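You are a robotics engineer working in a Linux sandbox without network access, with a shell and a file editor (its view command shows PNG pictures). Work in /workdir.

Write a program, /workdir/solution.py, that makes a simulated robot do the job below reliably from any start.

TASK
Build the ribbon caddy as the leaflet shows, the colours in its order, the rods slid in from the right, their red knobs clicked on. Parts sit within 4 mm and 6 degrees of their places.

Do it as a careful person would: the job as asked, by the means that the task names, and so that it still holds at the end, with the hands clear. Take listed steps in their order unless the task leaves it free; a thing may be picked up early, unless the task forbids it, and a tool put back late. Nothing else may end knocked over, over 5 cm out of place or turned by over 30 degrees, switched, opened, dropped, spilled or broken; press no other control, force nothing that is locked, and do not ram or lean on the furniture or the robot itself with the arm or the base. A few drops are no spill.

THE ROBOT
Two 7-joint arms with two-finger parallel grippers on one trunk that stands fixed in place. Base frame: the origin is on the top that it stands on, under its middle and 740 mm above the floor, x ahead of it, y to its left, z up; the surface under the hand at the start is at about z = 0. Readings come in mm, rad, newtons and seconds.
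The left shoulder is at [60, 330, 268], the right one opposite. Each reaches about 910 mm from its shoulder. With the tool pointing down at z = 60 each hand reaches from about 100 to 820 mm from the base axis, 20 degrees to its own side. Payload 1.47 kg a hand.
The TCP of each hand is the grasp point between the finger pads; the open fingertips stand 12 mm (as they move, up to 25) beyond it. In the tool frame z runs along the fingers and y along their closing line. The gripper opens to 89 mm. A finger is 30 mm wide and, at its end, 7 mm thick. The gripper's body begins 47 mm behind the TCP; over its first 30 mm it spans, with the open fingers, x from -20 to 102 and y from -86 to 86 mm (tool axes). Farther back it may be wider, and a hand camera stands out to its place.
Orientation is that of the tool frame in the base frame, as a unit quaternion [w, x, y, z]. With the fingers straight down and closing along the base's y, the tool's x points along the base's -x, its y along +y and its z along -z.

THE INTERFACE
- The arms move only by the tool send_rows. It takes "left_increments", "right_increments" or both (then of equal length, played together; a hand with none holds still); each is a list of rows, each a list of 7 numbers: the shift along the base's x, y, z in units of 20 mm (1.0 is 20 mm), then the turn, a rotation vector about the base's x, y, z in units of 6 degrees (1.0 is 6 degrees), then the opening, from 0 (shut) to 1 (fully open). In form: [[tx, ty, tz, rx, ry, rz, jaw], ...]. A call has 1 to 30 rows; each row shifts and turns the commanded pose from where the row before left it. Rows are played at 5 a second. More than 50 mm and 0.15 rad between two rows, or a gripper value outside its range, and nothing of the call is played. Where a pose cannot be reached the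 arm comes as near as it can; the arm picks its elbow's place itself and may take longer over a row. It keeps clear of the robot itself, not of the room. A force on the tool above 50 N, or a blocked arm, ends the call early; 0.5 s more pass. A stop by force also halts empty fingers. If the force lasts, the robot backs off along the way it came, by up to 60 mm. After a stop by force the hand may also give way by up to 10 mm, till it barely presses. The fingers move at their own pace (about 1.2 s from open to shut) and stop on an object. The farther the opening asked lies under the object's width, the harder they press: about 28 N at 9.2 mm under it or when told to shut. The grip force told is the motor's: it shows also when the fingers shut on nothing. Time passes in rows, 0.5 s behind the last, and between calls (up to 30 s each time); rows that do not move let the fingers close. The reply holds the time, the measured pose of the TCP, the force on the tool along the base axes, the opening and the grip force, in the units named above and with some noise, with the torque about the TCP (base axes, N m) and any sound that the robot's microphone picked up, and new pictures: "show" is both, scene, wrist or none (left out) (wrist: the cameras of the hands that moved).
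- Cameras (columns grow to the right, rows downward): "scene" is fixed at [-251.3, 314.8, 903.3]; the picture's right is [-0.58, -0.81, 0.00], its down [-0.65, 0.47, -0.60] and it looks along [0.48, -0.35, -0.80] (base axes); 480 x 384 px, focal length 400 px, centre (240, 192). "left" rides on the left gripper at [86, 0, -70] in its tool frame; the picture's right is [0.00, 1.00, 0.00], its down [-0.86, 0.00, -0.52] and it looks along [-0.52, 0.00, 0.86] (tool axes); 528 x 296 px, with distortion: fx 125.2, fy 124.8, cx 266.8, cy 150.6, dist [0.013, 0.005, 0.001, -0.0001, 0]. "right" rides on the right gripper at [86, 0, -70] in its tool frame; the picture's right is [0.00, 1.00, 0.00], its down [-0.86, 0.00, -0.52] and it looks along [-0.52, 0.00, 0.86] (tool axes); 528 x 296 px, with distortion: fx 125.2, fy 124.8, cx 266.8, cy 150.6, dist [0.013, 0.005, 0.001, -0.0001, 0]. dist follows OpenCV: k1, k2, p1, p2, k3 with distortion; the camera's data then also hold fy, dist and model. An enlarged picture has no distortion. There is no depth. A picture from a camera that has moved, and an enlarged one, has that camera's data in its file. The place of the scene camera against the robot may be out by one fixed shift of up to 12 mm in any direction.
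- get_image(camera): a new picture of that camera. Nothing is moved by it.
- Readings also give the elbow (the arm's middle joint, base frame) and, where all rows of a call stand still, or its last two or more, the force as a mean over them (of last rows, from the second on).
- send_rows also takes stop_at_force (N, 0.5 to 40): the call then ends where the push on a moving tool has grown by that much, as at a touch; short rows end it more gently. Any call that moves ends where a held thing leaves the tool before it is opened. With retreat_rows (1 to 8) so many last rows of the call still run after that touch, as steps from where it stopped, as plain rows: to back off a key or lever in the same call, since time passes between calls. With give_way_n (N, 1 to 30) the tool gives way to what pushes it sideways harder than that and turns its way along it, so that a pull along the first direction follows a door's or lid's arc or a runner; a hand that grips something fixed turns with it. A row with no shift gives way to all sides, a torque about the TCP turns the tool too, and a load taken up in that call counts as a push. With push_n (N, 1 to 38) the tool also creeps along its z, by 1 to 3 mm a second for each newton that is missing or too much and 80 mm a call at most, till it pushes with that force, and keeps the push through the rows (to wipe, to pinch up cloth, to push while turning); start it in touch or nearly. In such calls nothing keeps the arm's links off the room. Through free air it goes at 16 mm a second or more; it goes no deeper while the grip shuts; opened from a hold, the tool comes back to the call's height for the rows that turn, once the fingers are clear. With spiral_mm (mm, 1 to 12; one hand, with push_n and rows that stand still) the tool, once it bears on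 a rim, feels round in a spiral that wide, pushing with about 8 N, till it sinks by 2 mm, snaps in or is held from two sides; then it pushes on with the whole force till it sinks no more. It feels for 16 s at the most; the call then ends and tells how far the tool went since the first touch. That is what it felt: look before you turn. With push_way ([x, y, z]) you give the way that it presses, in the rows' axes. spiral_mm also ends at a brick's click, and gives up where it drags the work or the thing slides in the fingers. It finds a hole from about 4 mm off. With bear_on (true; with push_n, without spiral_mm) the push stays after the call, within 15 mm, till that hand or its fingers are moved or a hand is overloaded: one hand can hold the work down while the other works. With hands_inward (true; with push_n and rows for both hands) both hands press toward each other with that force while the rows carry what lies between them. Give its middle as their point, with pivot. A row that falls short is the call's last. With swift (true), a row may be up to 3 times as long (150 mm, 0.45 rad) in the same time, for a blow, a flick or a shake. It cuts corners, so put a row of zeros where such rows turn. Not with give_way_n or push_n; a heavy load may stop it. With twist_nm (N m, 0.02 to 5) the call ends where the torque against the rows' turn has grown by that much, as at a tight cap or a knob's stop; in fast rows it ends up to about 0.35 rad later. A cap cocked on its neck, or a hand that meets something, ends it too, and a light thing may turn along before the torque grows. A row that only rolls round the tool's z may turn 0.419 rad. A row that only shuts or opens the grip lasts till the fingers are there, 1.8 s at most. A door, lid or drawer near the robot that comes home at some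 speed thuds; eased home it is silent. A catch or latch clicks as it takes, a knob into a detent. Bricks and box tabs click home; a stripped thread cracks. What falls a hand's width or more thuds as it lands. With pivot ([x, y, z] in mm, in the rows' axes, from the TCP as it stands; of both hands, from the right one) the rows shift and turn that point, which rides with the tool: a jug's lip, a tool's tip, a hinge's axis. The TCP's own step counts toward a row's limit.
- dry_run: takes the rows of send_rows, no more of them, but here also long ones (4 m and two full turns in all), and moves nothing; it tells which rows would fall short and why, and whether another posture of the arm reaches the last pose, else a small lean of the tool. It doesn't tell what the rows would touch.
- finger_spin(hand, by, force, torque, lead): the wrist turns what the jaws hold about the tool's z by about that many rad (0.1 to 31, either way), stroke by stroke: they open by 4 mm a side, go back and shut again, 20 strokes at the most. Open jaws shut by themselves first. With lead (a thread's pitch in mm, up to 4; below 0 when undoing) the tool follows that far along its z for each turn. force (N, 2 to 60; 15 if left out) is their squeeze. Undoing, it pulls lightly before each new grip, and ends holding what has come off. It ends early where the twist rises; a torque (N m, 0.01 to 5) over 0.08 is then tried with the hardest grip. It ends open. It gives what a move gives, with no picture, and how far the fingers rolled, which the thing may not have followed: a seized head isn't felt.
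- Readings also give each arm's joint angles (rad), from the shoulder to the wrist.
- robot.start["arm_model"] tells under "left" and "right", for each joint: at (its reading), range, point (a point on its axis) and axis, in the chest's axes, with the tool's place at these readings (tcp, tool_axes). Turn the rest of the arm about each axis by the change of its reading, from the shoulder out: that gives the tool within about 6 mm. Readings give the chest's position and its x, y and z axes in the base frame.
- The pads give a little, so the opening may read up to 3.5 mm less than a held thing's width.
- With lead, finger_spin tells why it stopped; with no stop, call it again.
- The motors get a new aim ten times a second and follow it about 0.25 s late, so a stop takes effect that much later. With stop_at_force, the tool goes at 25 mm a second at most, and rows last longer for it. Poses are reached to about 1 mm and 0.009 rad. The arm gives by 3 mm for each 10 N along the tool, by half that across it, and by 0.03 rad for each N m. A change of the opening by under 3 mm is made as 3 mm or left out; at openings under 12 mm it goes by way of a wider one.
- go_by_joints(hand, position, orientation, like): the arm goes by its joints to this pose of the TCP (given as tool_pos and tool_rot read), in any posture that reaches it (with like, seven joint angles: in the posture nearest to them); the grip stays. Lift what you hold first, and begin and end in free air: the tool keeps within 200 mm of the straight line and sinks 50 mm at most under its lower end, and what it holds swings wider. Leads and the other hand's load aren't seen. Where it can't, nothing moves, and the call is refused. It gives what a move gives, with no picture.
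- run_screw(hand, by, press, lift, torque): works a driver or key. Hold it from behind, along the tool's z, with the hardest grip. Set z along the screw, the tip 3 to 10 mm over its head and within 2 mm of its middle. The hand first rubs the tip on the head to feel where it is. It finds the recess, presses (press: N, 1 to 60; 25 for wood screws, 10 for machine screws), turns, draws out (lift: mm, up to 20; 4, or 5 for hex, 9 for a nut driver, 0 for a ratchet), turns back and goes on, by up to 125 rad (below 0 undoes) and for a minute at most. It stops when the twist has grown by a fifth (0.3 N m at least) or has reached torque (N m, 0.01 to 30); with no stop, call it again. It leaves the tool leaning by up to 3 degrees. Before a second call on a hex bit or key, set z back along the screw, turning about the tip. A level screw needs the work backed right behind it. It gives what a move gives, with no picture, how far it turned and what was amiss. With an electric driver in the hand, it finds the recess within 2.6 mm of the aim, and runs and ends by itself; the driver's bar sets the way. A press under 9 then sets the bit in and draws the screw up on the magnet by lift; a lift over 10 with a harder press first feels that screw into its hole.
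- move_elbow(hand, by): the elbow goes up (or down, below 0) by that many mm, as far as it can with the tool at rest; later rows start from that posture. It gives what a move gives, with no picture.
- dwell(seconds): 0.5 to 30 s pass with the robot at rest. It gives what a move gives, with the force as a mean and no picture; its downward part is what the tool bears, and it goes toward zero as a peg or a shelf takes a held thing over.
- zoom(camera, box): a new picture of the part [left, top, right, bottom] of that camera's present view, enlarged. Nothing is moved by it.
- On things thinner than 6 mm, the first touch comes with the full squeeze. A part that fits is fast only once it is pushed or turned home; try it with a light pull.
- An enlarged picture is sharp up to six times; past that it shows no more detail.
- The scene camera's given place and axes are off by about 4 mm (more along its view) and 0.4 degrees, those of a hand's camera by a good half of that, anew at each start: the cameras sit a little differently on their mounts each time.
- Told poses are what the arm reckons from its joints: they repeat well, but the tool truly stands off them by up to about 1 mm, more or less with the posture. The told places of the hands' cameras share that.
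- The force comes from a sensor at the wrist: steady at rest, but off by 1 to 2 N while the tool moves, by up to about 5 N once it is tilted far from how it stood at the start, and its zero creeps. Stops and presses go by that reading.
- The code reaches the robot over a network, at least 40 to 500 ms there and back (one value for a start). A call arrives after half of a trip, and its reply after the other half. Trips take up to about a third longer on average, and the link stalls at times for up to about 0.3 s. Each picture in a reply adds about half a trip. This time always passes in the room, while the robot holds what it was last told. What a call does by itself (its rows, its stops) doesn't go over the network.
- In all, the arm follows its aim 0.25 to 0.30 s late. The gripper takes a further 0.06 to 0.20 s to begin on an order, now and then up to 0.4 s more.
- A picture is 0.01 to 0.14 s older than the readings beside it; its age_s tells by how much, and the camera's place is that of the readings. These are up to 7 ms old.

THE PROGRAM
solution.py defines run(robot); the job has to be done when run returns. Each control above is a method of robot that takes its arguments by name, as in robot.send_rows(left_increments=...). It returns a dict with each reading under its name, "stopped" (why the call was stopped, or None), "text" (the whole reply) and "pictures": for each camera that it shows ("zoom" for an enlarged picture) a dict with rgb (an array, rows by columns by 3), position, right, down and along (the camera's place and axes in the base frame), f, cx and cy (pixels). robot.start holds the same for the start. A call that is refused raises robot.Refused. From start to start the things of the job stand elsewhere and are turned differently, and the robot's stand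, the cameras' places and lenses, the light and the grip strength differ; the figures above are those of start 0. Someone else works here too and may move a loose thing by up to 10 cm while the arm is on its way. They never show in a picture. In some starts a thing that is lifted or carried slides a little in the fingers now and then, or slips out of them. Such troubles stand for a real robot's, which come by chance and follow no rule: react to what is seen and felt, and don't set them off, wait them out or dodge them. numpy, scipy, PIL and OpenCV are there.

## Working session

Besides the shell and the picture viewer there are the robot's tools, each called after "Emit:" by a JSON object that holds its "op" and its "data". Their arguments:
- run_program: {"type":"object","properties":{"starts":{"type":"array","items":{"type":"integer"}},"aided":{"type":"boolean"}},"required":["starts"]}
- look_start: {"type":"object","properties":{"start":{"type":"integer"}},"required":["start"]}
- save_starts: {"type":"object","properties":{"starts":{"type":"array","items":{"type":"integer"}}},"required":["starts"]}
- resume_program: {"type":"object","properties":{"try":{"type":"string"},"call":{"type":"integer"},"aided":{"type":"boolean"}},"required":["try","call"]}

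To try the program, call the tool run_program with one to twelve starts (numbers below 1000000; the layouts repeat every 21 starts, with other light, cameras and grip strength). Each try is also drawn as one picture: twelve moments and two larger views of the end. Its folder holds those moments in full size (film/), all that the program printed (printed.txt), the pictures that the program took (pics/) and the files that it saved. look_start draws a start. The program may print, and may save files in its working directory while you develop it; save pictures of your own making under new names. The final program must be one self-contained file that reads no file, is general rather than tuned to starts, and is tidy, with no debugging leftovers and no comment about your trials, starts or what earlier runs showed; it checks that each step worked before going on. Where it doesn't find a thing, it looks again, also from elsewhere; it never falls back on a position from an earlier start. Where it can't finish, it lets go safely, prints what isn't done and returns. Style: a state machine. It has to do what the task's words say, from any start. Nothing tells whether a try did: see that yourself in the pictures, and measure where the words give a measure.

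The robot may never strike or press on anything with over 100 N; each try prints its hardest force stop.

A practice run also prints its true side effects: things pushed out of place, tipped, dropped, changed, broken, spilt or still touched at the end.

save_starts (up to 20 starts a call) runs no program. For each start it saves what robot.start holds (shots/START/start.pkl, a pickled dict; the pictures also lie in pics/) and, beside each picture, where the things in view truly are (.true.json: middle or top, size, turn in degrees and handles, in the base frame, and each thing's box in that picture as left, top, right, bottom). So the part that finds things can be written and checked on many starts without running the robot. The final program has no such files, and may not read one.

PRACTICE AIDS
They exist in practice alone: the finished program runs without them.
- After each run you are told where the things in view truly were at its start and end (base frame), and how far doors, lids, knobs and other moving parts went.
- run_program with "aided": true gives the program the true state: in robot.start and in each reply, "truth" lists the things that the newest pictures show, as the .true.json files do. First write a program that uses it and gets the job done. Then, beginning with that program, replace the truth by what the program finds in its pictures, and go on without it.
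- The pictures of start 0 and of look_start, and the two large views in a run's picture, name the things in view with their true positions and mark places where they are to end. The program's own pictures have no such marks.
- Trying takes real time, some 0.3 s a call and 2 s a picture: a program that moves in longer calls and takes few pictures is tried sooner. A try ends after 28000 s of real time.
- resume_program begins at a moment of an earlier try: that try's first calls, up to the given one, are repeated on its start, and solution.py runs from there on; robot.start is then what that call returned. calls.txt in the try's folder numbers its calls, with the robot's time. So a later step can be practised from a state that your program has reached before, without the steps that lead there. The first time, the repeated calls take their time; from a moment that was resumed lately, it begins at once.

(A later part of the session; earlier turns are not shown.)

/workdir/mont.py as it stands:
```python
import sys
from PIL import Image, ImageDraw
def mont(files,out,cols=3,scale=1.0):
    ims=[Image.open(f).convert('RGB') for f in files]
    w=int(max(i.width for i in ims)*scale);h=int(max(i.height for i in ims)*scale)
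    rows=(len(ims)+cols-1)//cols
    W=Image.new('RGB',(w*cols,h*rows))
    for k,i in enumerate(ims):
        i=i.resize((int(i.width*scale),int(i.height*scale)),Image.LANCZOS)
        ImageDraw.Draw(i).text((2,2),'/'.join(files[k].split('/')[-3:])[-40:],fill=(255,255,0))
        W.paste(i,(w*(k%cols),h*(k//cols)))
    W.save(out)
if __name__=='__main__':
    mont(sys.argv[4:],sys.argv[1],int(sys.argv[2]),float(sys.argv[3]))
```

View /workdir/runs/057_start118/film.png

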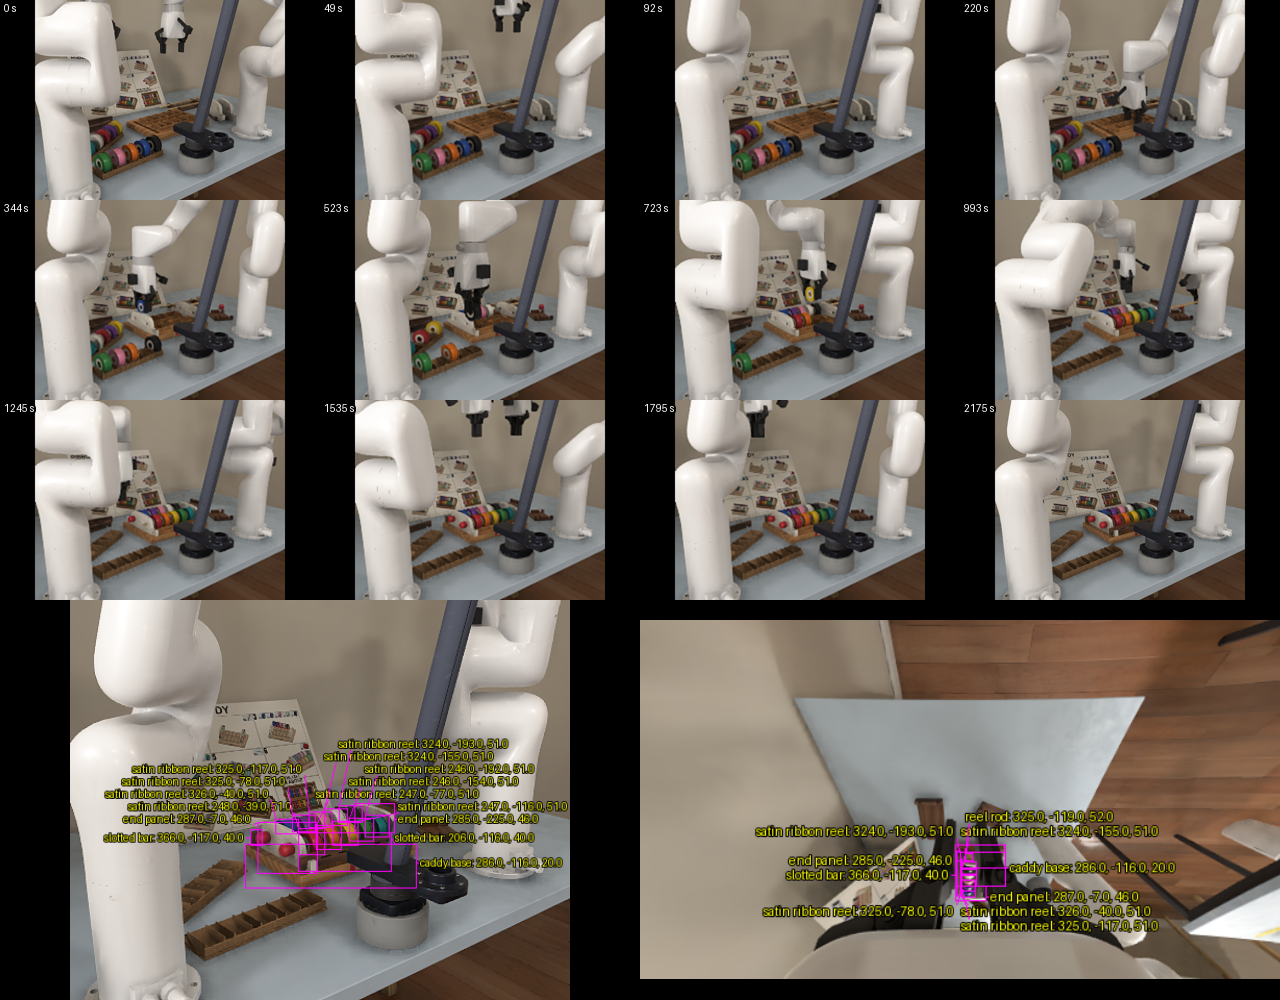

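View /tmp/m1.png

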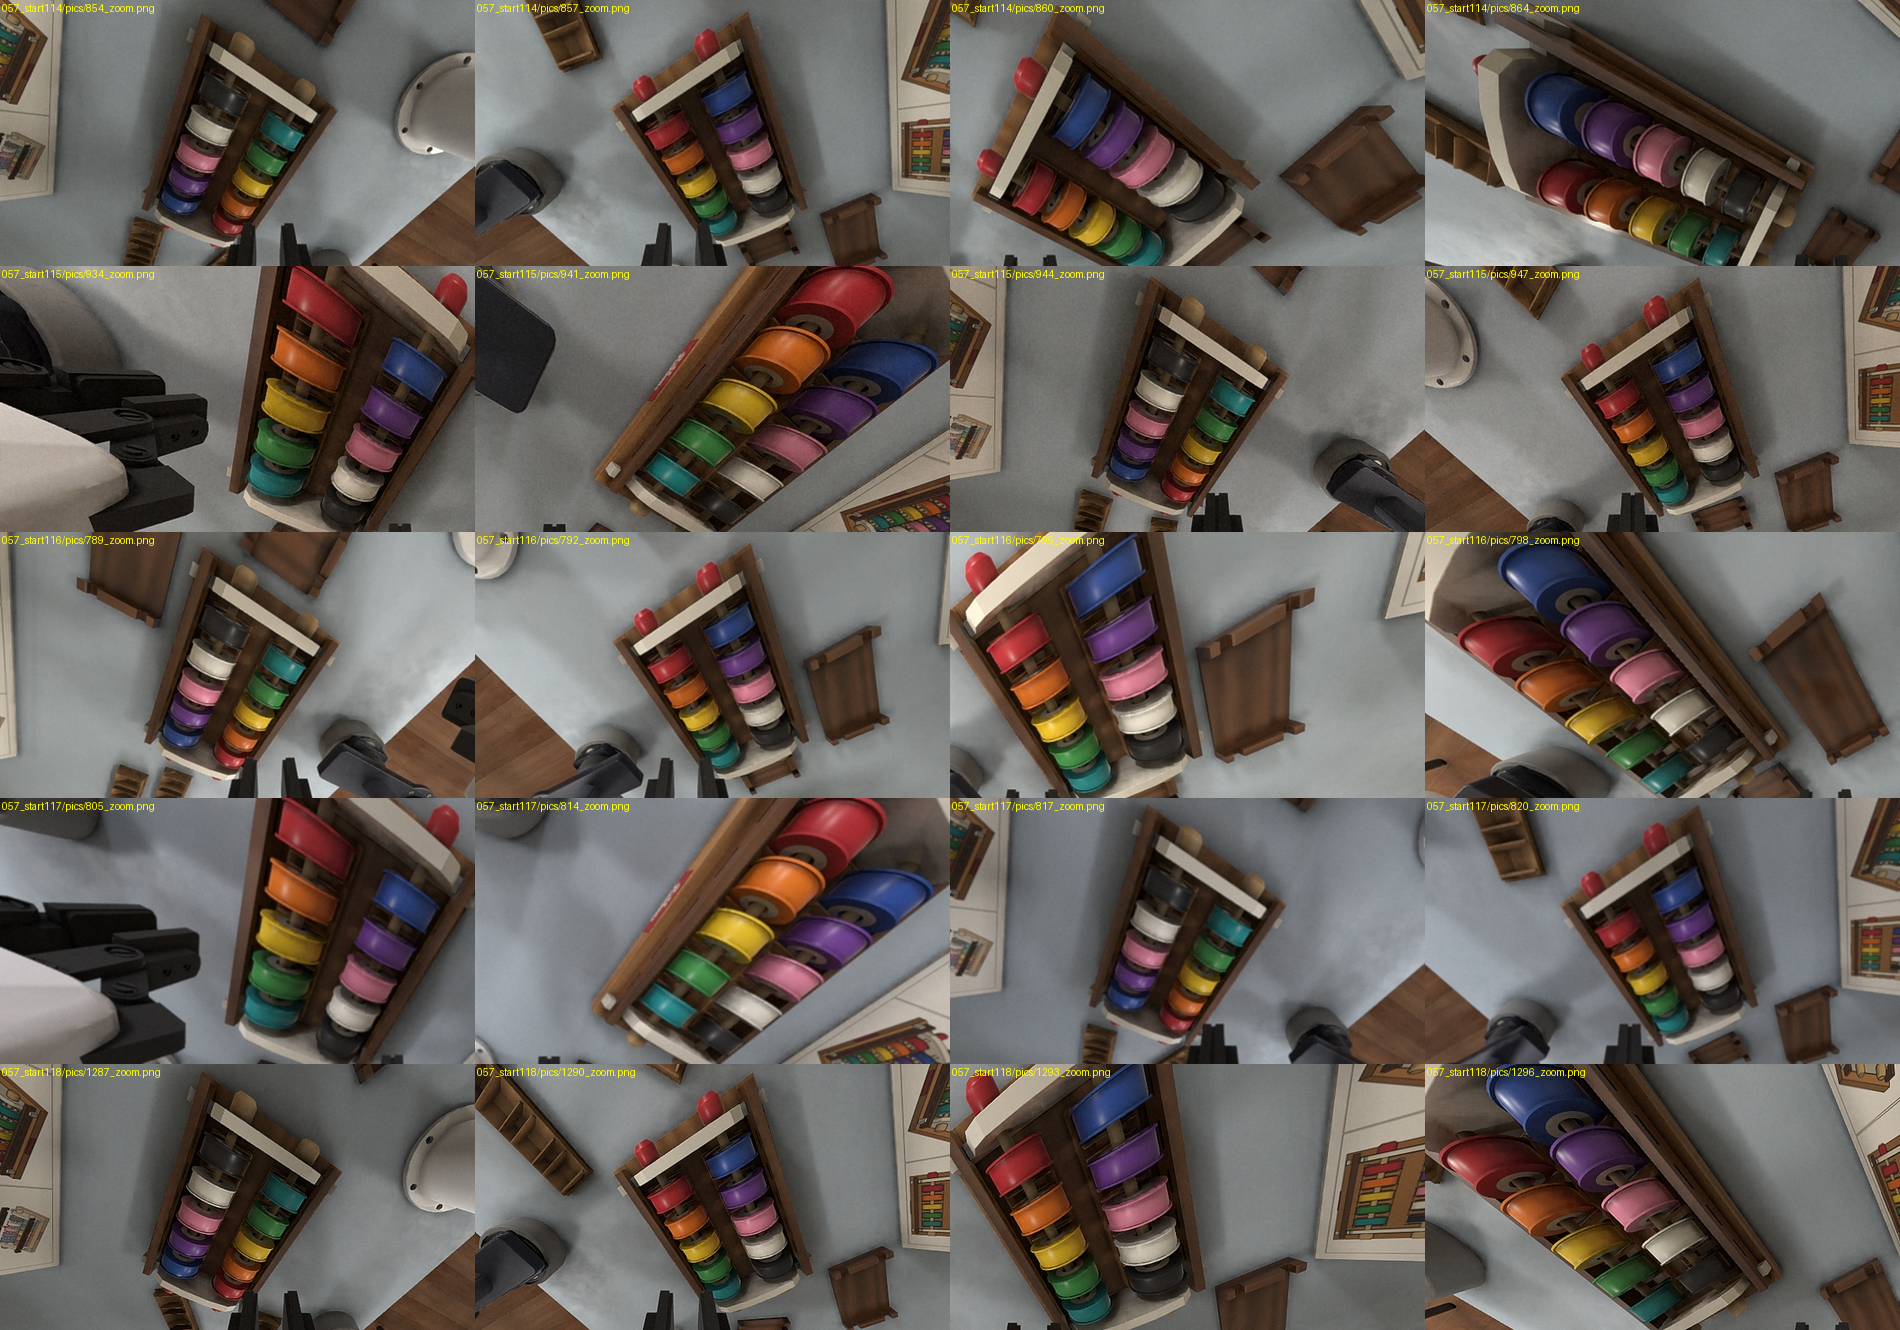

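View /tmp/m2.png

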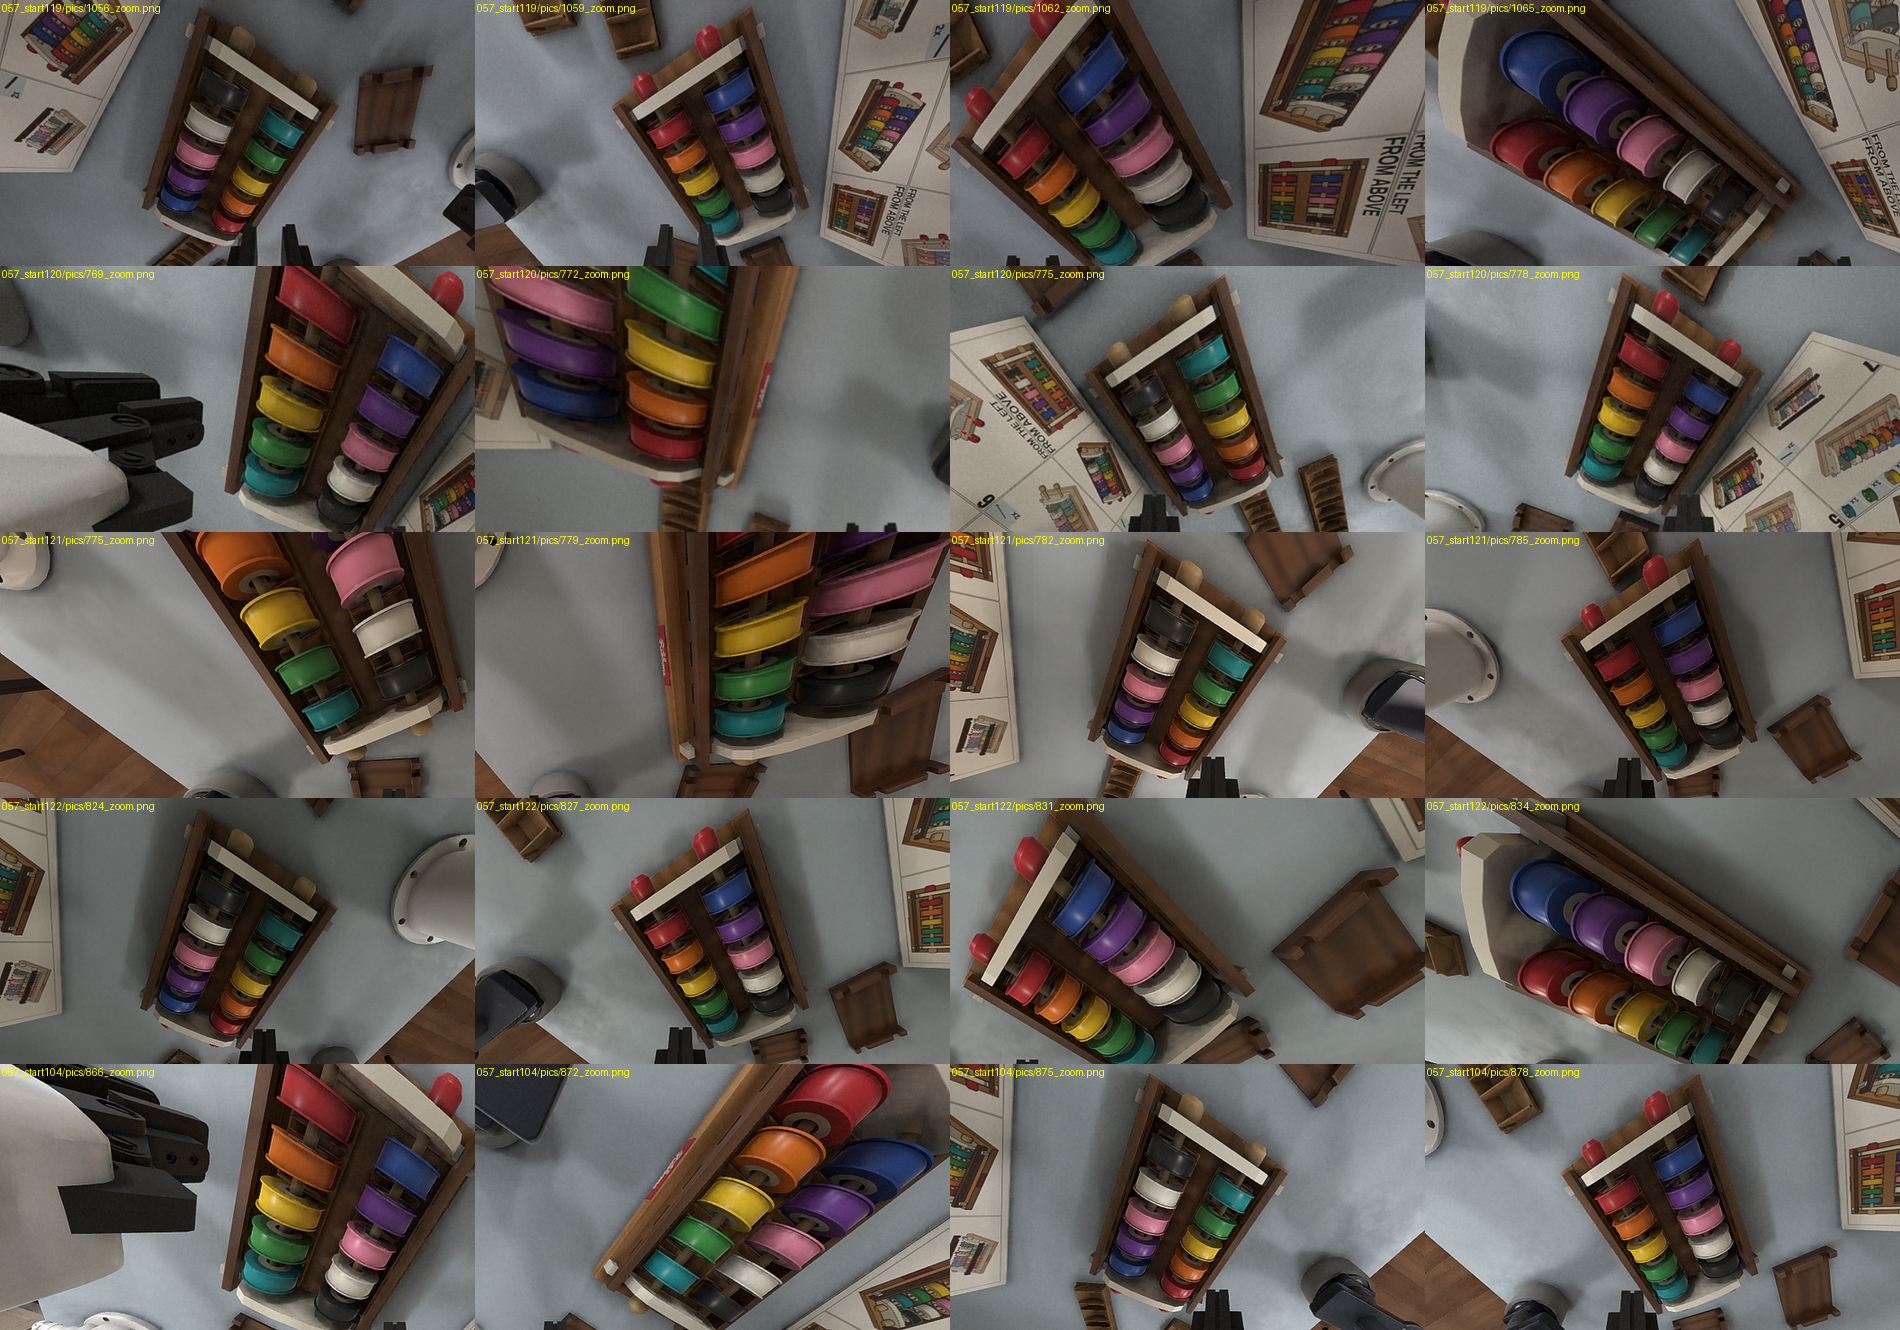

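```bash
cd /workdir && cat src/80_job.py
```

```text
# ---------------------------------------------------------------------------
# The job, as a state machine
# ---------------------------------------------------------------------------

class State(enum.Enum):
    """Each state is carried out by the method of Job with its name, which gives the next state."""

    SURVEY = enum.auto()
    CALIBRATE = enum.auto()
    FIND_PARTS = enum.auto()
    CHOOSE = enum.auto()
    CHOOSE_SITE = enum.auto()
    APPROACH = enum.auto()
    GRASP = enum.auto()
    CARRY = enum.auto()
    SET_DOWN = enum.auto()
    HAND_OVER = enum.auto()
    ALIGN = enum.auto()
    LOWER = enum.auto()
    SLIDE_ROD = enum.auto()
    PUSH_ROD = enum.auto()
    FIT_KNOB = enum.auto()
    CLICK_KNOB = enum.auto()
    VERIFY = enum.auto()
    REVIEW = enum.auto()
    INSPECT = enum.auto()
    RECOVER = enum.auto()
    FINISH = enum.auto()
    DONE = enum.auto()


class Job:
    PATIENCE, PATIENCE_IN_ALL = 8, 40  # setbacks over one part, and over the whole job
    TOLERANCE = 3.5, 5.5  # mm, degrees

    def __init__(self, robot):
        self.room = Room(robot)
        self.eyes, self.planner = Eyes(self.room), Planner(self.room)
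        self.base = Part(BASES, "oak")
        self.seats = leaflet_seats(self.base)
        self.parts = [Part(seat.kind, seat.colour) for seat in self.seats]
        self.room.things += [self.base, *self.parts, *(part.holder for part in self.parts)]
        self.is_calibrated = self.knows_table = self.base_is_set = False
        self.plan = self.setback = None
        self.setbacks = self.setbacks_in_all = 0

    def step(self, state):
        try:
            return getattr(self, state.name.lower())()
        except Setback as setback:
            print(f"{state.name}: {setback}")
            self.setback = setback
            self.knows_table &= not isinstance(setback, Lost)
            return State.RECOVER

    def open_seats(self):
        return [seat for seat in self.seats if all(part.seat is not seat for part in self.parts)]

    def candidates(self, seat):
        """The loose parts that suit the seat, nearest first."""
        parts = [part for part in self.parts if (part.kind, part.colour) == (seat.kind, seat.colour) and not part.seat]
        return sorted(parts, key=lambda part: (not seat.has_entered(part), distance(part.pose, seat.pose)))

    def is_threaded(self, part):
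        """Whether the part is a rod in the caddy or is held by one, so that it cannot be lifted out."""
        if part.seat and part.kind in (PANELS, REELS):
            return any(rod.kind is RODS and self.is_threaded(rod) and part.gap(moved_balls(rod.pose, ROD.balls)) < 0
                       for rod in self.parts)
        return part.pose is not None and any(seat.kind is part.kind and seat.has_entered(part) for seat in self.seats)

    def is_weary(self, beyond=0):
        return self.setbacks > self.PATIENCE + beyond or self.setbacks_in_all > self.PATIENCE_IN_ALL + beyond

    # -- Taking stock ---------------------------------------------------------

    def survey(self):
        """Picture the table and find the base on it."""
        eyes, base = self.eyes, self.base
        eyes.survey()
        if not self.room.furniture:
            eyes.find_furniture()
        chart = eyes.chart(eyes.views)
        if base not in self.room.loads() and not eyes.is_still_there(base, chart):
            if not eyes.find(base, chart, base.pose):
                raise Lost(base, "was not found")
            base.pose = max((base.pose @ half for half in HALF_TURNS), key=lambda pose: pose[0, 1])
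            self.base_is_set = any(part.seat for part in self.parts)
        return State.FIND_PARTS if self.is_calibrated else State.CALIBRATE

    def calibrate(self):
        self.eyes.calibrate(self.base)
        self.is_calibrated = True
        return State.FIND_PARTS

    def find_parts(self):
        """Find each part that is not, or no longer, where it was believed to be."""
        chart = self.eyes.chart(self.eyes.views)
        free = [part for part in self.parts if part not in self.room.loads() and not self.is_threaded(part)]
        doubted = self.setback and self.setback.doubted
        missing = {part: part.pose for part in free if part is doubted or not self.eyes.is_still_there(part, chart)}
        for part in missing:
            part.pose = None
        for part in sorted(missing, key=lambda part: (part.colour == "black", part.kind is KNOBS)):
            self.eyes.find(part, chart, missing[part])
        for part in missing:
            if part.pose is None:
                raise Lost(part, "was not found")
        self.knows_table = True
        return State.CHOOSE

    # -- Deciding -------------------------------------------------------------

    def choose(self):
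        """Plan the next step of the leaflet."""
        planner, seats = self.planner, self.open_seats()
        self.plan = None
        for arm in self.room.arms:
            if arm.load:
                grip_anew = (self.setbacks % (2 if arm.load.kind is KNOBS else 3) == 0 or self.is_weary()
                             or arm.load not in self.candidates(seats[0]))
                short = 15 * (arm.load.kind is RODS)  # a rod is let go before it is home
                self.plan = (not grip_anew and planner.onward(arm, seats[0], short)) or planner.put_down(arm)
                if not self.plan:
                    raise Setback(f"there is no place to put the {arm.load.name}")
                return State.CARRY
        if not seats:
            return State.INSPECT
        if self.is_weary():
            return State.FINISH
        if not self.base_is_set:
            return State.CHOOSE_SITE
        seat, parts = seats[0], self.candidates(seats[0])
        if seat.has_entered(parts[0]):
            return State.PUSH_ROD if seat.kind is RODS else State.CLICK_KNOB
        self.plan = planner.first_move(parts, seat)
        if max(seat.misfit(parts[0])) < 6 and (self.setbacks % 2 or not self.plan):
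            return State.REVIEW
        if not self.plan:
            raise Lost(parts[0], "cannot be gripped as it lies")
        return State.APPROACH

    def choose_site(self):
        """Plan to stand the base with its label towards the robot, unless it stands well as it is."""
        planner, base, options = self.planner, self.base, []
        self.eyes.read_label(base)
        for site in planner.sites(base):
            plan = None if site.pose is base.pose else planner.plan(base, site)
            if plan or site.pose is base.pose:
                options.append((self.rehearse(site), plan))
                if not options[-1][0]:
                    break
        if not options:
            raise Lost(base, "cannot be turned to face the robot")
        self.plan = min(options, key=lambda option: option[0])[1]
        self.base_is_set = not self.plan
        return State.APPROACH if self.plan else State.CHOOSE

    def rehearse(self, site):
        """How many steps would be left undone with the base at this site, as tried in thought."""
        present, self.base.pose = self.base.pose, site.pose
        for seat in self.seats:
            plan = self.planner.first_move(self.candidates(seat), seat)
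            if not plan:
                break
            plan.part.seat = seat
        undone, self.base.pose = len(self.open_seats()), present
        for part in self.parts:
            part.seat = None
        return undone

    # -- Fetching a part ------------------------------------------------------

    def approach(self):
        """Go over the part and see that it is still there."""
        plan, arm, part = self.plan, self.plan.arm, self.plan.part
        self.room.travel(arm, plan.pick_postures[0], plan.pick_postures)
        arm.set_opening(plan.grip.opening)
        self.eyes.confirm(part, arm, 7)
        arm.move(between(plan.hover(), plan.grasp(), 0.5))
        view = self.eyes.confirm(part, arm, 3)
        if part.kind is KNOBS:
            self.eyes.confirm_stance(part, view)
        return State.GRASP

    def grasp(self):
        plan, arm, part = self.plan, self.plan.arm, self.plan.part
        hover = plan.hover()
        if arm.feel(plan.grasp(), 8, 25) > 2.5:
            raise Lost(part, "could not be reached by the fingers")
        self.eyes.confirm(part, arm, 2)
        arm.set_opening(0)
        if abs(arm.width - plan.grip.width + 1) > 3:
            raise Lost(part, "was not gripped")
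        arm.take(part, plan.grip, plan.first_turn)
        arm.move(part.kind.lift @ arm.pose, 40)
        arm.move(hover)
        return State.CARRY if plan.put_postures else State.CHOOSE

    def carry(self):
        plan = self.plan
        self.room.travel(plan.arm, plan.put_postures[0], plan.put_postures)
        return {Spot: State.SET_DOWN, Meeting: State.HAND_OVER, Seat: State.ALIGN}[type(plan.goal)]

    def set_down(self):
        """Put the load on the table."""
        plan, arm, part = self.plan, self.plan.arm, self.plan.part
        arm.move(plan.tool(45))
        if arm.feel(plan.tool(-12), 11 if part is self.base else 5, 15) > 12 + 20:
            raise Lost(part, "met something above the table")
        arm.let_go(plan.goal.pose)
        self.eyes.confirm(part, arm, 7)
        self.base_is_set = True
        return State.CHOOSE

    def hand_over(self):
        """Bring the other hand before the load that is held out, and see how that lies in the fingers."""
        self.plan = plan = self.plan.goal.taking
        arm, part = plan.arm, plan.part
        self.room.drive(arm, self.room.route(arm, plan.pick_postures[0]))
        arm.set_opening(plan.grip.opening)
        arm.move(between(plan.hover(), plan.grasp(), 0.5))
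        self.eyes.follow_slide(arm.other, [hand.look(part.corners()) for hand in self.room.arms])
        part.in_hand = inverse(arm.other.pose) @ part.pose
        return State.GRASP

    # -- Putting it in --------------------------------------------------------

    def align(self):
        """Bring the load before its seat, and measure where the two truly are."""
        plan, arm, part, base, eyes = self.plan, self.plan.arm, self.plan.part, self.base, self.eyes
        entry = plan.tool(plan.goal.run + 8 * (part.kind in (PANELS, REELS)))
        watcher = arm if part.kind is REELS else eyes.watch(plan, entry)
        eyes.confirm(base, watcher, 7)
        if arm.feel(entry, 6, 25) > 3:
            raise Lost(part, "met something on the way to its seat")
        views = eyes.pictures(arm, part, base, part.kind in (REELS, KNOBS))
        if watcher is not arm:
            views += eyes.pictures(watcher, part, base, part.kind in (RODS, KNOBS))
        if part.kind is RODS:  # the hand that holds a rod does not see its tip
            views += eyes.pictures(eyes.watch(plan, entry, views[-1:]), part, base, True)
        believed = part.pose
        eyes.follow_slide(arm, views)
        if not eyes.measure(part, base, slide_doubt(part, 4.0), views):
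            raise Setback(f"the {part.name} is not seen clearly before its seat")
        part.in_hand = inverse(arm.pose) @ part.pose
        if distance(believed, part.pose) > 4.5 or angle_between(believed, part.pose) > 4:
            raise Setback(f"the {part.name} has slid in the fingers")
        return {RODS: State.SLIDE_ROD, KNOBS: State.FIT_KNOB}.get(part.kind, State.LOWER)

    def lower(self):
        """Lower a panel, reel or bar into its seat."""
        plan, arm, part, seat = self.plan, self.plan.arm, self.plan.part, self.plan.goal
        if part.kind is BARS:
            self.pass_reels()
        else:
            arm.settle(plan.tool(min(seat.run - 8, 21)))
        if not self.sinks_to(-4):
            arm.search(seat.way)
            if not self.sinks_to(-4):
                raise Setback(f"the {part.name} stopped {seat.shortfall(part):.0f} mm short")
        arm.let_go(seat.pose)
        return State.REVIEW if part.kind is BARS else State.VERIFY  # the hand over a bar sees only one end of it

    def pass_reels(self):
        """Take the finger behind a bar down midway between two reels, where it just fits; then line the bar up."""
        plan, arm, seat = self.plan, self.plan.arm, self.plan.goal
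        off_middle = place(seat.pose @ plan.last_turn @ plan.grip.pose) - place(plan.tool(0))
        aside = seat.pose[:3, 0] * (off_middle @ seat.pose[:3, 0])
        arm.settle(shift(aside) @ plan.tool(21))
        self.sinks_to(10.5)
        arm.feel(shift(-aside) @ arm.pose, 5, 12)

    def sinks_to(self, short):
        """Press the load gently towards this shortfall, and again after each touch as long as it gets on.

        Tells whether it is home.
        """
        arm, seat, before = self.plan.arm, self.plan.goal, np.inf
        while max(short, 0) + 2.5 < seat.shortfall(arm.load) < before - 1:
            before = seat.shortfall(arm.load)
            arm.feel(shift((before - short) * seat.way) @ arm.pose, 5, 12)
        return seat.shortfall(arm.load) <= 2.5

    def slide_rod(self):
        """Lead a rod in until the caddy bears it."""
        plan, arm, rod, seat = self.plan, self.plan.arm, self.plan.part, self.plan.goal
        arm.settle(plan.dipped(252))
        arm.thread([plan.dipped(back) for back in np.linspace(252, 85, 8)], 4)
        short = seat.shortfall(rod)
        if short > 125:
            arm.thread([plan.dipped(back) for back in np.linspace(short, seat.run, 6)], 15)
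            raise Setback(f"the rod stopped {short:.0f} mm short")
        arm.let_go(shift(-short * seat.way) @ seat.pose)
        return State.PUSH_ROD

    def push_rod(self):
        """Push the rod home with the shut fingers: loose, it finds its own way through the last holes."""
        seat = self.open_seats()[0]
        rod = self.candidates(seat)[0]
        pushes = (push for arm in self.room.arms[::-1] for push in self.planner.pushes(rod, seat, arm))
        self.plan = push = next(pushes, None)
        arm = self.get_behind(push)
        arm.thread([between(arm.pose, push.home, share) for share in np.linspace(0, 1, 4)], 4)
        short = (place(push.home) - place(arm.pose)) @ seat.way
        rod.pose = shift(-short * seat.way) @ seat.pose
        arm.withdraw(-seat.way)
        if short > 3:
            raise Setback(f"the rod stopped {short:.0f} mm short")
        return State.VERIFY

    def fit_knob(self):
        """Stick a knob on the tip of its rod, with the other hand behind the rod's head."""
        plan, arm, knob, seat = self.plan, self.plan.arm, self.plan.part, self.plan.goal
        backing = self.planner.backing(self.rod_of(seat), plan, plan.put_postures[1:])
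        backer = self.get_behind(backing)
        backer.feel(shift(-1.5 * seat.way) @ backing.home, 4, 12)
        high = shift(0, 0, 0.4)  # the rod can give upwards, but not downwards
        arm.settle(high @ plan.tool(20))
        arm.clicked = False
        arm.feel(high @ plan.tool(0), 10, 10)
        short = seat.shortfall(knob)
        arm.ease(-seat.way)
        backer.withdraw(seat.way)
        if short > 8:
            arm.move(plan.tool(seat.run), 30)
            raise Setback("the knob missed the rod")
        arm.let_go(shift(-short * seat.way) @ seat.pose)
        return State.CLICK_KNOB

    def click_knob(self):
        """Press knob and rod together between the shut fingers of both hands, which push harder than a grip holds."""
        seat = self.open_seats()[0]
        knob = self.candidates(seat)[0]
        self.plan, backing = self.planner.pinch(knob, seat, self.rod_of(seat))
        self.room.travel(self.plan.arm, self.plan.postures[0])
        backer, arm = self.get_behind(backing), self.get_behind(self.plan)
        backer.feel(shift(-1.5 * seat.way) @ backing.home, 4, 12)
        arm.press_against_other(seat.way, 32)
        arm.withdraw(-seat.way)
        backer.withdraw(seat.way)
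        if not arm.clicked:
            raise Setback("the knob did not click")
        knob.pose = seat.pose
        return State.VERIFY

    def rod_of(self, knob_seat):
        return next(part for part in self.parts if part.kind is RODS and part.seat.point[1] == knob_seat.point[1])

    def get_behind(self, push):
        """Bring the shut fingers to where the push begins; gives their arm."""
        if not push:
            raise Setback("no hand can get behind the rod")
        self.room.travel(push.arm, push.postures[0], push.postures)
        push.arm.set_opening(0)
        if push.arm.feel(push.behind, 5, 25) > 2.5:
            raise Setback(f"the fingers did not get behind the {push.part.name}")
        return push.arm

    # -- Checking -------------------------------------------------------------

    def sits_well(self, part, seat, views):
        part.pose = seat.pose
        seen = self.eyes.measure(part, self.base, level_doubt(part, 2.0, 1.5, 2.0), views)
        return seen and all(np.less(seat.misfit(part), self.TOLERANCE))

    def verify(self):
        """See from the hand that put it there that the part sits in its seat."""
        arm, part, seat = self.plan.arm, self.plan.part, self.plan.goal
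        views = [arm.look(self.base.corners(), 1.05)]
        views.append(arm.look(part.corners(), 1.2, views[0].offset))
        if not self.sits_well(part, seat, views):
            return State.REVIEW
        part.seat, self.setbacks = seat, 0
        return State.CHOOSE

    def review(self):
        """Look from two more sides at a part that may or may not sit in its seat."""
        seat = self.open_seats()[0]
        part = self.candidates(seat)[0]
        if not self.sits_well(part, seat, self.review_views(seat)):
            raise Lost(part, "does not sit in its seat")
        part.seat, self.setbacks = seat, 0
        return State.CHOOSE

    def review_views(self, seat):
        """Two new views of the seat, with the base fitted to them."""
        eyes, base = self.eyes, self.base
        views = eyes.close_views(apply(seat.pose, seat.kind.shape.middle), 180)
        best_fit(base, level_doubt(base), nearby(base.pose, 12), views, eyes.in_sight(), 7)
        return views

    def inspect(self):
        """Look the finished caddy over from both its ends, and more closely where that leaves a doubt."""
        self.plan, views = None, []
        for end in (0, 180):
            azimuths = [(heading(self.base.pose[:3, 0]) + end + off, abs(off)) for off in (0, 25, -25, 50, -50)]
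            arm = self.eyes.go_and_see(self.base.corners(), around(azimuths, ((150, 250), (110, 290))))
            views.append(arm.look(np.vstack([part.corners() for part in (self.base, *self.parts)]), 1.05))
        for part in self.parts:
            if not (self.still_sits(part, views) or self.still_sits(part, self.review_views(part.seat))):
                print(f"The {part.seat.name} no longer seems to sit well.")
        return State.FINISH

    def still_sits(self, part, views):
        seat = part.seat
        sits, part.seat = self.sits_well(part, seat, views), seat
        return sits

    # -- Setbacks, and the end ------------------------------------------------

    def recover(self):
        """Get the hands clear, then look again or plan anew."""
        self.setbacks, self.setbacks_in_all = self.setbacks + 1, self.setbacks_in_all + 1
        if self.is_weary(beyond=3):
            return State.FINISH
        if self.plan:
            self.planner.failed[self.plan.choice()] += self.setback.blame
        for arm in self.room.arms:
            arm.get_clear()
        return State.CHOOSE if self.knows_table or self.is_weary() else State.SURVEY

    def finish(self):
        """Leave the hands empty and clear of the work, and tell what is not done."""
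        for arm in self.room.arms:
            try:
                if arm.load:
                    arm.feel(shift(0, 0, -arm.load.lowest() - 10) @ arm.pose, 10, 25)
                    arm.let_go(arm.load.pose)
                self.room.travel(arm, arm.parked)
            except Setback as setback:
                print(f"FINISH: {setback}")
        missing = ", ".join(seat.name for seat in self.open_seats())
        print(f"Not done: {missing}." if missing else "The ribbon caddy is built.")
        return State.DONE


def run(robot):
    job, state = Job(robot), State.SURVEY
    while state is not State.DONE:
        state = job.step(state)
```

```bash
cd /workdir && head -c 1200 runs/057_start118/calls.txt; echo; echo ...; for s in 114 115 116 117 118 119 120 121 122 104; do echo "== $s"; grep -ciE 'click' runs/057_start$s/calls.txt; grep -iE 'thud|crack|left the|slip' runs/057_start$s/calls.txt | cut -c1-220; done; cmp solution.py runs/057_start118/solution.py && echo same; ls runs/057_start118/pics/*.png | sort -V | tail -130 | xargs -n1 basename | tr '\n' ' '
```

```text
1 2.8 s go_by_joints
2 5.7 s go_by_joints
3 6.8 s dwell
4 7.0 s zoom
5 9.0 s go_by_joints
6 10.2 s dwell
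7 10.4 s zoom
8 13.0 s go_by_joints
9 14.2 s dwell
10 14.4 s zoom
11 16.9 s go_by_joints
12 18.1 s dwell
13 18.3 s zoom
14 20.1 s go_by_joints
15 21.3 s dwell
16 21.5 s zoom
17 24.0 s go_by_joints
18 25.2 s dwell
19 25.4 s zoom
20 27.8 s go_by_joints
21 29.0 s dwell
22 29.2 s zoom
23 32.1 s go_by_joints
24 34.9 s go_by_joints
25 36.1 s dwell
26 36.3 s zoom
27 38.2 s go_by_joints
28 39.4 s dwell
29 39.6 s zoom
30 41.6 s go_by_joints
31 42.8 s dwell
32 43.0 s zoom
33 44.6 s go_by_joints
34 45.8 s dwell
35 46.0 s zoom
36 49.0 s go_by_joints
37 51.9 s go_by_joints
38 53.6 s go_by_joints
39 54.8 s dwell
40 55.0 s zoom
41 57.5 s go_by_joints
42 58.7 s dwell
43 58.9 s zoom
44 61.3 s go_by_joints
45 62.5 s dwell
46 62.7 s zoom
47 72.5 s go_by_joints
48 73.7 s dwell
49 73.9 s zoom
50 76.8 s go_by_joints
51 78.0 s dwell
52 78.2 s zoom
53 81.0 s go_by_joints
54 82.2 s dwell
55 82.4 s zoom
56 85.3 s go_by_joints
57 86.5 s dwell
58 86.7 s zoom
59 89.7 s go_by_joints
60 92.4 s go_by_joints
61 95.3 s go_by_joints
62 98.1 s go_by_joints
63 99.3 s dwell
64 99.5 s zoom
65 103.2 s go_by_joints
66 
...
== 114
0
== 115
0
== 116
0
== 117
0
== 118
0
== 119
0
== 120
0
== 121
0
== 122
0
== 104
0
same
832_zoom.png 842_zoom.png 844_zoom.png 845_zoom.png 859_zoom.png 862_zoom.png 866_zoom.png 869_zoom.png 872_zoom.png 875_zoom.png 878_zoom.png 881_zoom.png 884_zoom.png 887_zoom.png 890_zoom.png 893_zoom.png 897_zoom.png 902_zoom.png 905_zoom.png 908_zoom.png 911_zoom.png 914_zoom.png 917_zoom.png 920_zoom.png 923_zoom.png 926_zoom.png 929_zoom.png 932_zoom.png 935_zoom.png 938_zoom.png 941_zoom.png 947_zoom.png 950_zoom.png 953_zoom.png 956_zoom.png 959_zoom.png 964_zoom.png 967_zoom.png 970_zoom.png 973_zoom.png 976_zoom.png 979_zoom.png 982_zoom.png 985_zoom.png 988_zoom.png 990_zoom.png 992_zoom.png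 1002_zoom.png 1004_zoom.png 1005_zoom.png 1019_zoom.png 1022_zoom.png 1026_zoom.png 1029_zoom.png 1032_zoom.png 1035_zoom.png 1038_zoom.png 1041_zoom.png 1044_zoom.png 1047_zoom.png 1050_zoom.png 1053_zoom.png 1058_zoom.png 1061_zoom.png 1064_zoom.png 1068_zoom.png 1071_zoom.png 1074_zoom.png 1077_zoom.png 1080_zoom.png 1083_zoom.png 1086_zoom.png 1089_zoom.png 1092_zoom.png 1095_zoom.png 1098_zoom.png 1101_zoom.png 1106_zoom.png 1109_zoom.png 1112_zoom.png 1115_zoom.png 1118_zoom.png 1121_zoom.png 1126_zoom.png 1130_zoom.png 1133_zoom.png 1136_zoom.png 1139_zoom.png 1142_zoom.png 1145_zoom.png 1148_zoom.png 1150_zoom.png 1152_zoom.png 1161_zoom.png 1163_zoom.png 1164_zoom.png 1178_zoom.png 1181_zoom.png 1185_zoom.png 1189_zoom.png 1192_zoom.png 1195_zoom.png 1198_zoom.png 1201_zoom.png 1204_zoom.png 1207_zoom.png 1210_zoom.png 1213_zoom.png 1218_zoom.png 1221_zoom.png 1224_zoom.png 1227_zoom.png 1230_zoom.png 1233_zoom.png 1236_zoom.png 1239_zoom.png 1242_zoom.png 1245_zoom.png 1251_zoom.png 1253_zoom.png 1256_zoom.png 1263_zoom.png 1265_zoom.png 1266_zoom.png 1281_zoom.png 1284_zoom.png 1287_zoom.png 1290_zoom.png 1293_zoom.png 1296_zoom.png 
```

View /workdir/runs/057_start119/film.png

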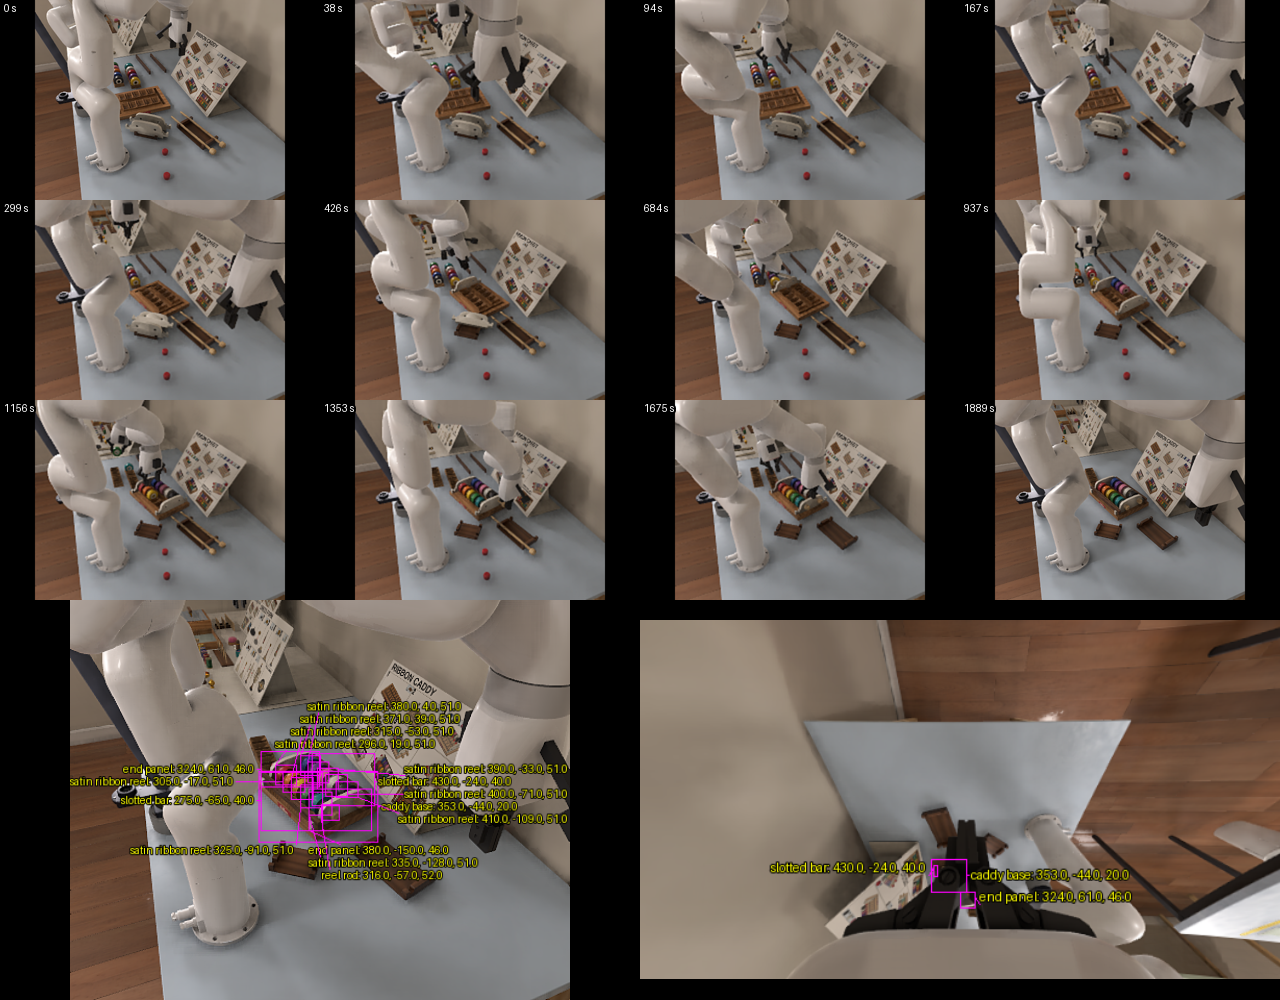

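```bash
cd /workdir && P=runs/057_start118/pics; python3 mont.py /tmp/m3.png 4 0.9 $P/859_zoom.png $P/862_zoom.png $P/938_zoom.png $P/941_zoom.png $P/1019_zoom.png $P/1022_zoom.png $P/1178_zoom.png $P/1181_zoom.png $P/1242_zoom.png $P/1245_zoom.png $P/1281_zoom.png $P/1284_zoom.png
cat > /tmp/chk.py <<'E'
import numpy as np
D={
114:((286,-120,-90),[(286,-12),(287,-230)],[(366,-121),(206,-121)],[(246,-44),(247,-82),(246,-122),(247,-160),(247,-198),(324,-45),(324,-81),(325,-119),(325,-159),(325,-197)]),
115:((277,70,-90),[(276,179),(277,-39)],[(357,70),(197,71)],[(238,146),(238,109),(238,70),(238,31),(238,-7),(316,146),(316,109),(316,71),(316,31),(316,-7)]),
116:((223,11,-89),[(221,120),(223,-98)],[(302,12),(142,10)],[(183,86),(183,49),(183,10),(184,-28),(184,-66),(261,89),(261,51),(261,13),(262,-26),(263,-65)]),
117:((284,-7,-89),[(283,101),(285,-117)],[(364,-6),(204,-9)],[(245,67),(245,31),(246,-7),(246,-47),(246,-85),(323,68),(323,31),(323,-6),(324,-44),(324,-83)]),
118:((286,-116,-91),[(287,-7),(285,-225)],[(366,-117),(206,-116)],[(248,-39),(247,-77),(247,-116),(246,-154),(246,-192),(326,-40),(325,-78),(325,-117),(324,-155),(324,-193)]),
119:((353,-44,-75),[(324,61),(380,-150)],[(430,-24),(275,-65)],[(296,19),(305,-17),(315,-53),(325,-91),(335,-128),(371,39),(380,4),(390,-33),(400,-71),(410,-109)]),
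120:((345,60,-90),[(346,169),(345,-49)],[(426,59),(266,60)],[(306,136),(307,99),(306,61),(306,22),(306,-17),(385,137),(385,99),(385,61),(384,21),(384,-16)]),
121:((285,110,-97),[(300,217),(271,1)],[(365,99),(206,120)],[(256,189),(252,154),(247,116),(242,77),(237,39),(334,179),(329,144),(324,105),(319,67),(314,29)]),
122:((286,-132,-94),[(294,-23),(277,-241)],[(365,-139),(206,-126)],[(253,-52),(250,-90),(247,-129),(244,-167),(241,-205),(331,-59),(328,-96),(324,-134),(322,-173),(319,-210)]),
104:((285,30,-90),[(285,139),(285,-79)],[(365,30),(205,29)],[(246,106),(246,68),(246,29),(246,-8),(246,-47),(324,105),(324,69),(324,31),(324,-8),(325,-46)])}
want=[(0,109),(0,-109),(80,0),(-80,0)]+[(x,y) for x in(-39,39) for y in(76,38,0,-38,-76)]
for s,(b,p,r,e) in D.items():
    a=np.radians(b[2]+90);R=np.array([[np.cos(a),-np.sin(a)],[np.sin(a),np.cos(a)]])
    q=(np.array(p+r+e)-b[:2])@R
    print(s,round(np.linalg.norm(q-want,axis=1).max(),1))
E
python3 /tmp/chk.py
```

```text
114 2.2
115 1.0
116 1.9
117 2.1
118 1.4
119 1.7
120 1.4
121 2.1
122 1.6
104 1.0
```

View /tmp/m3.png

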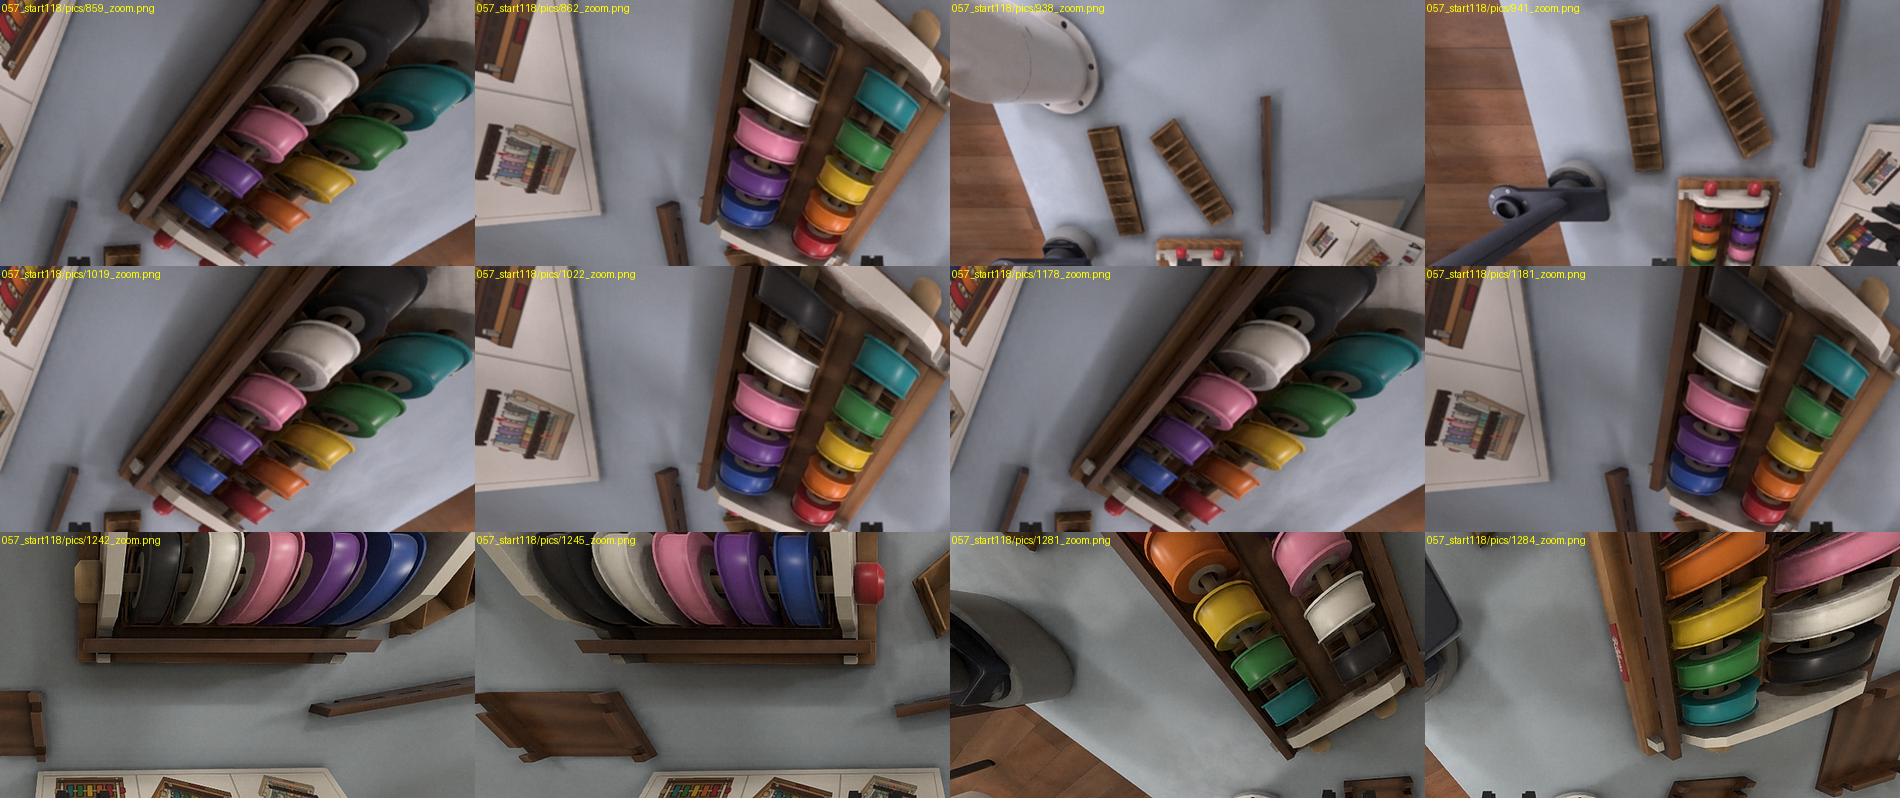

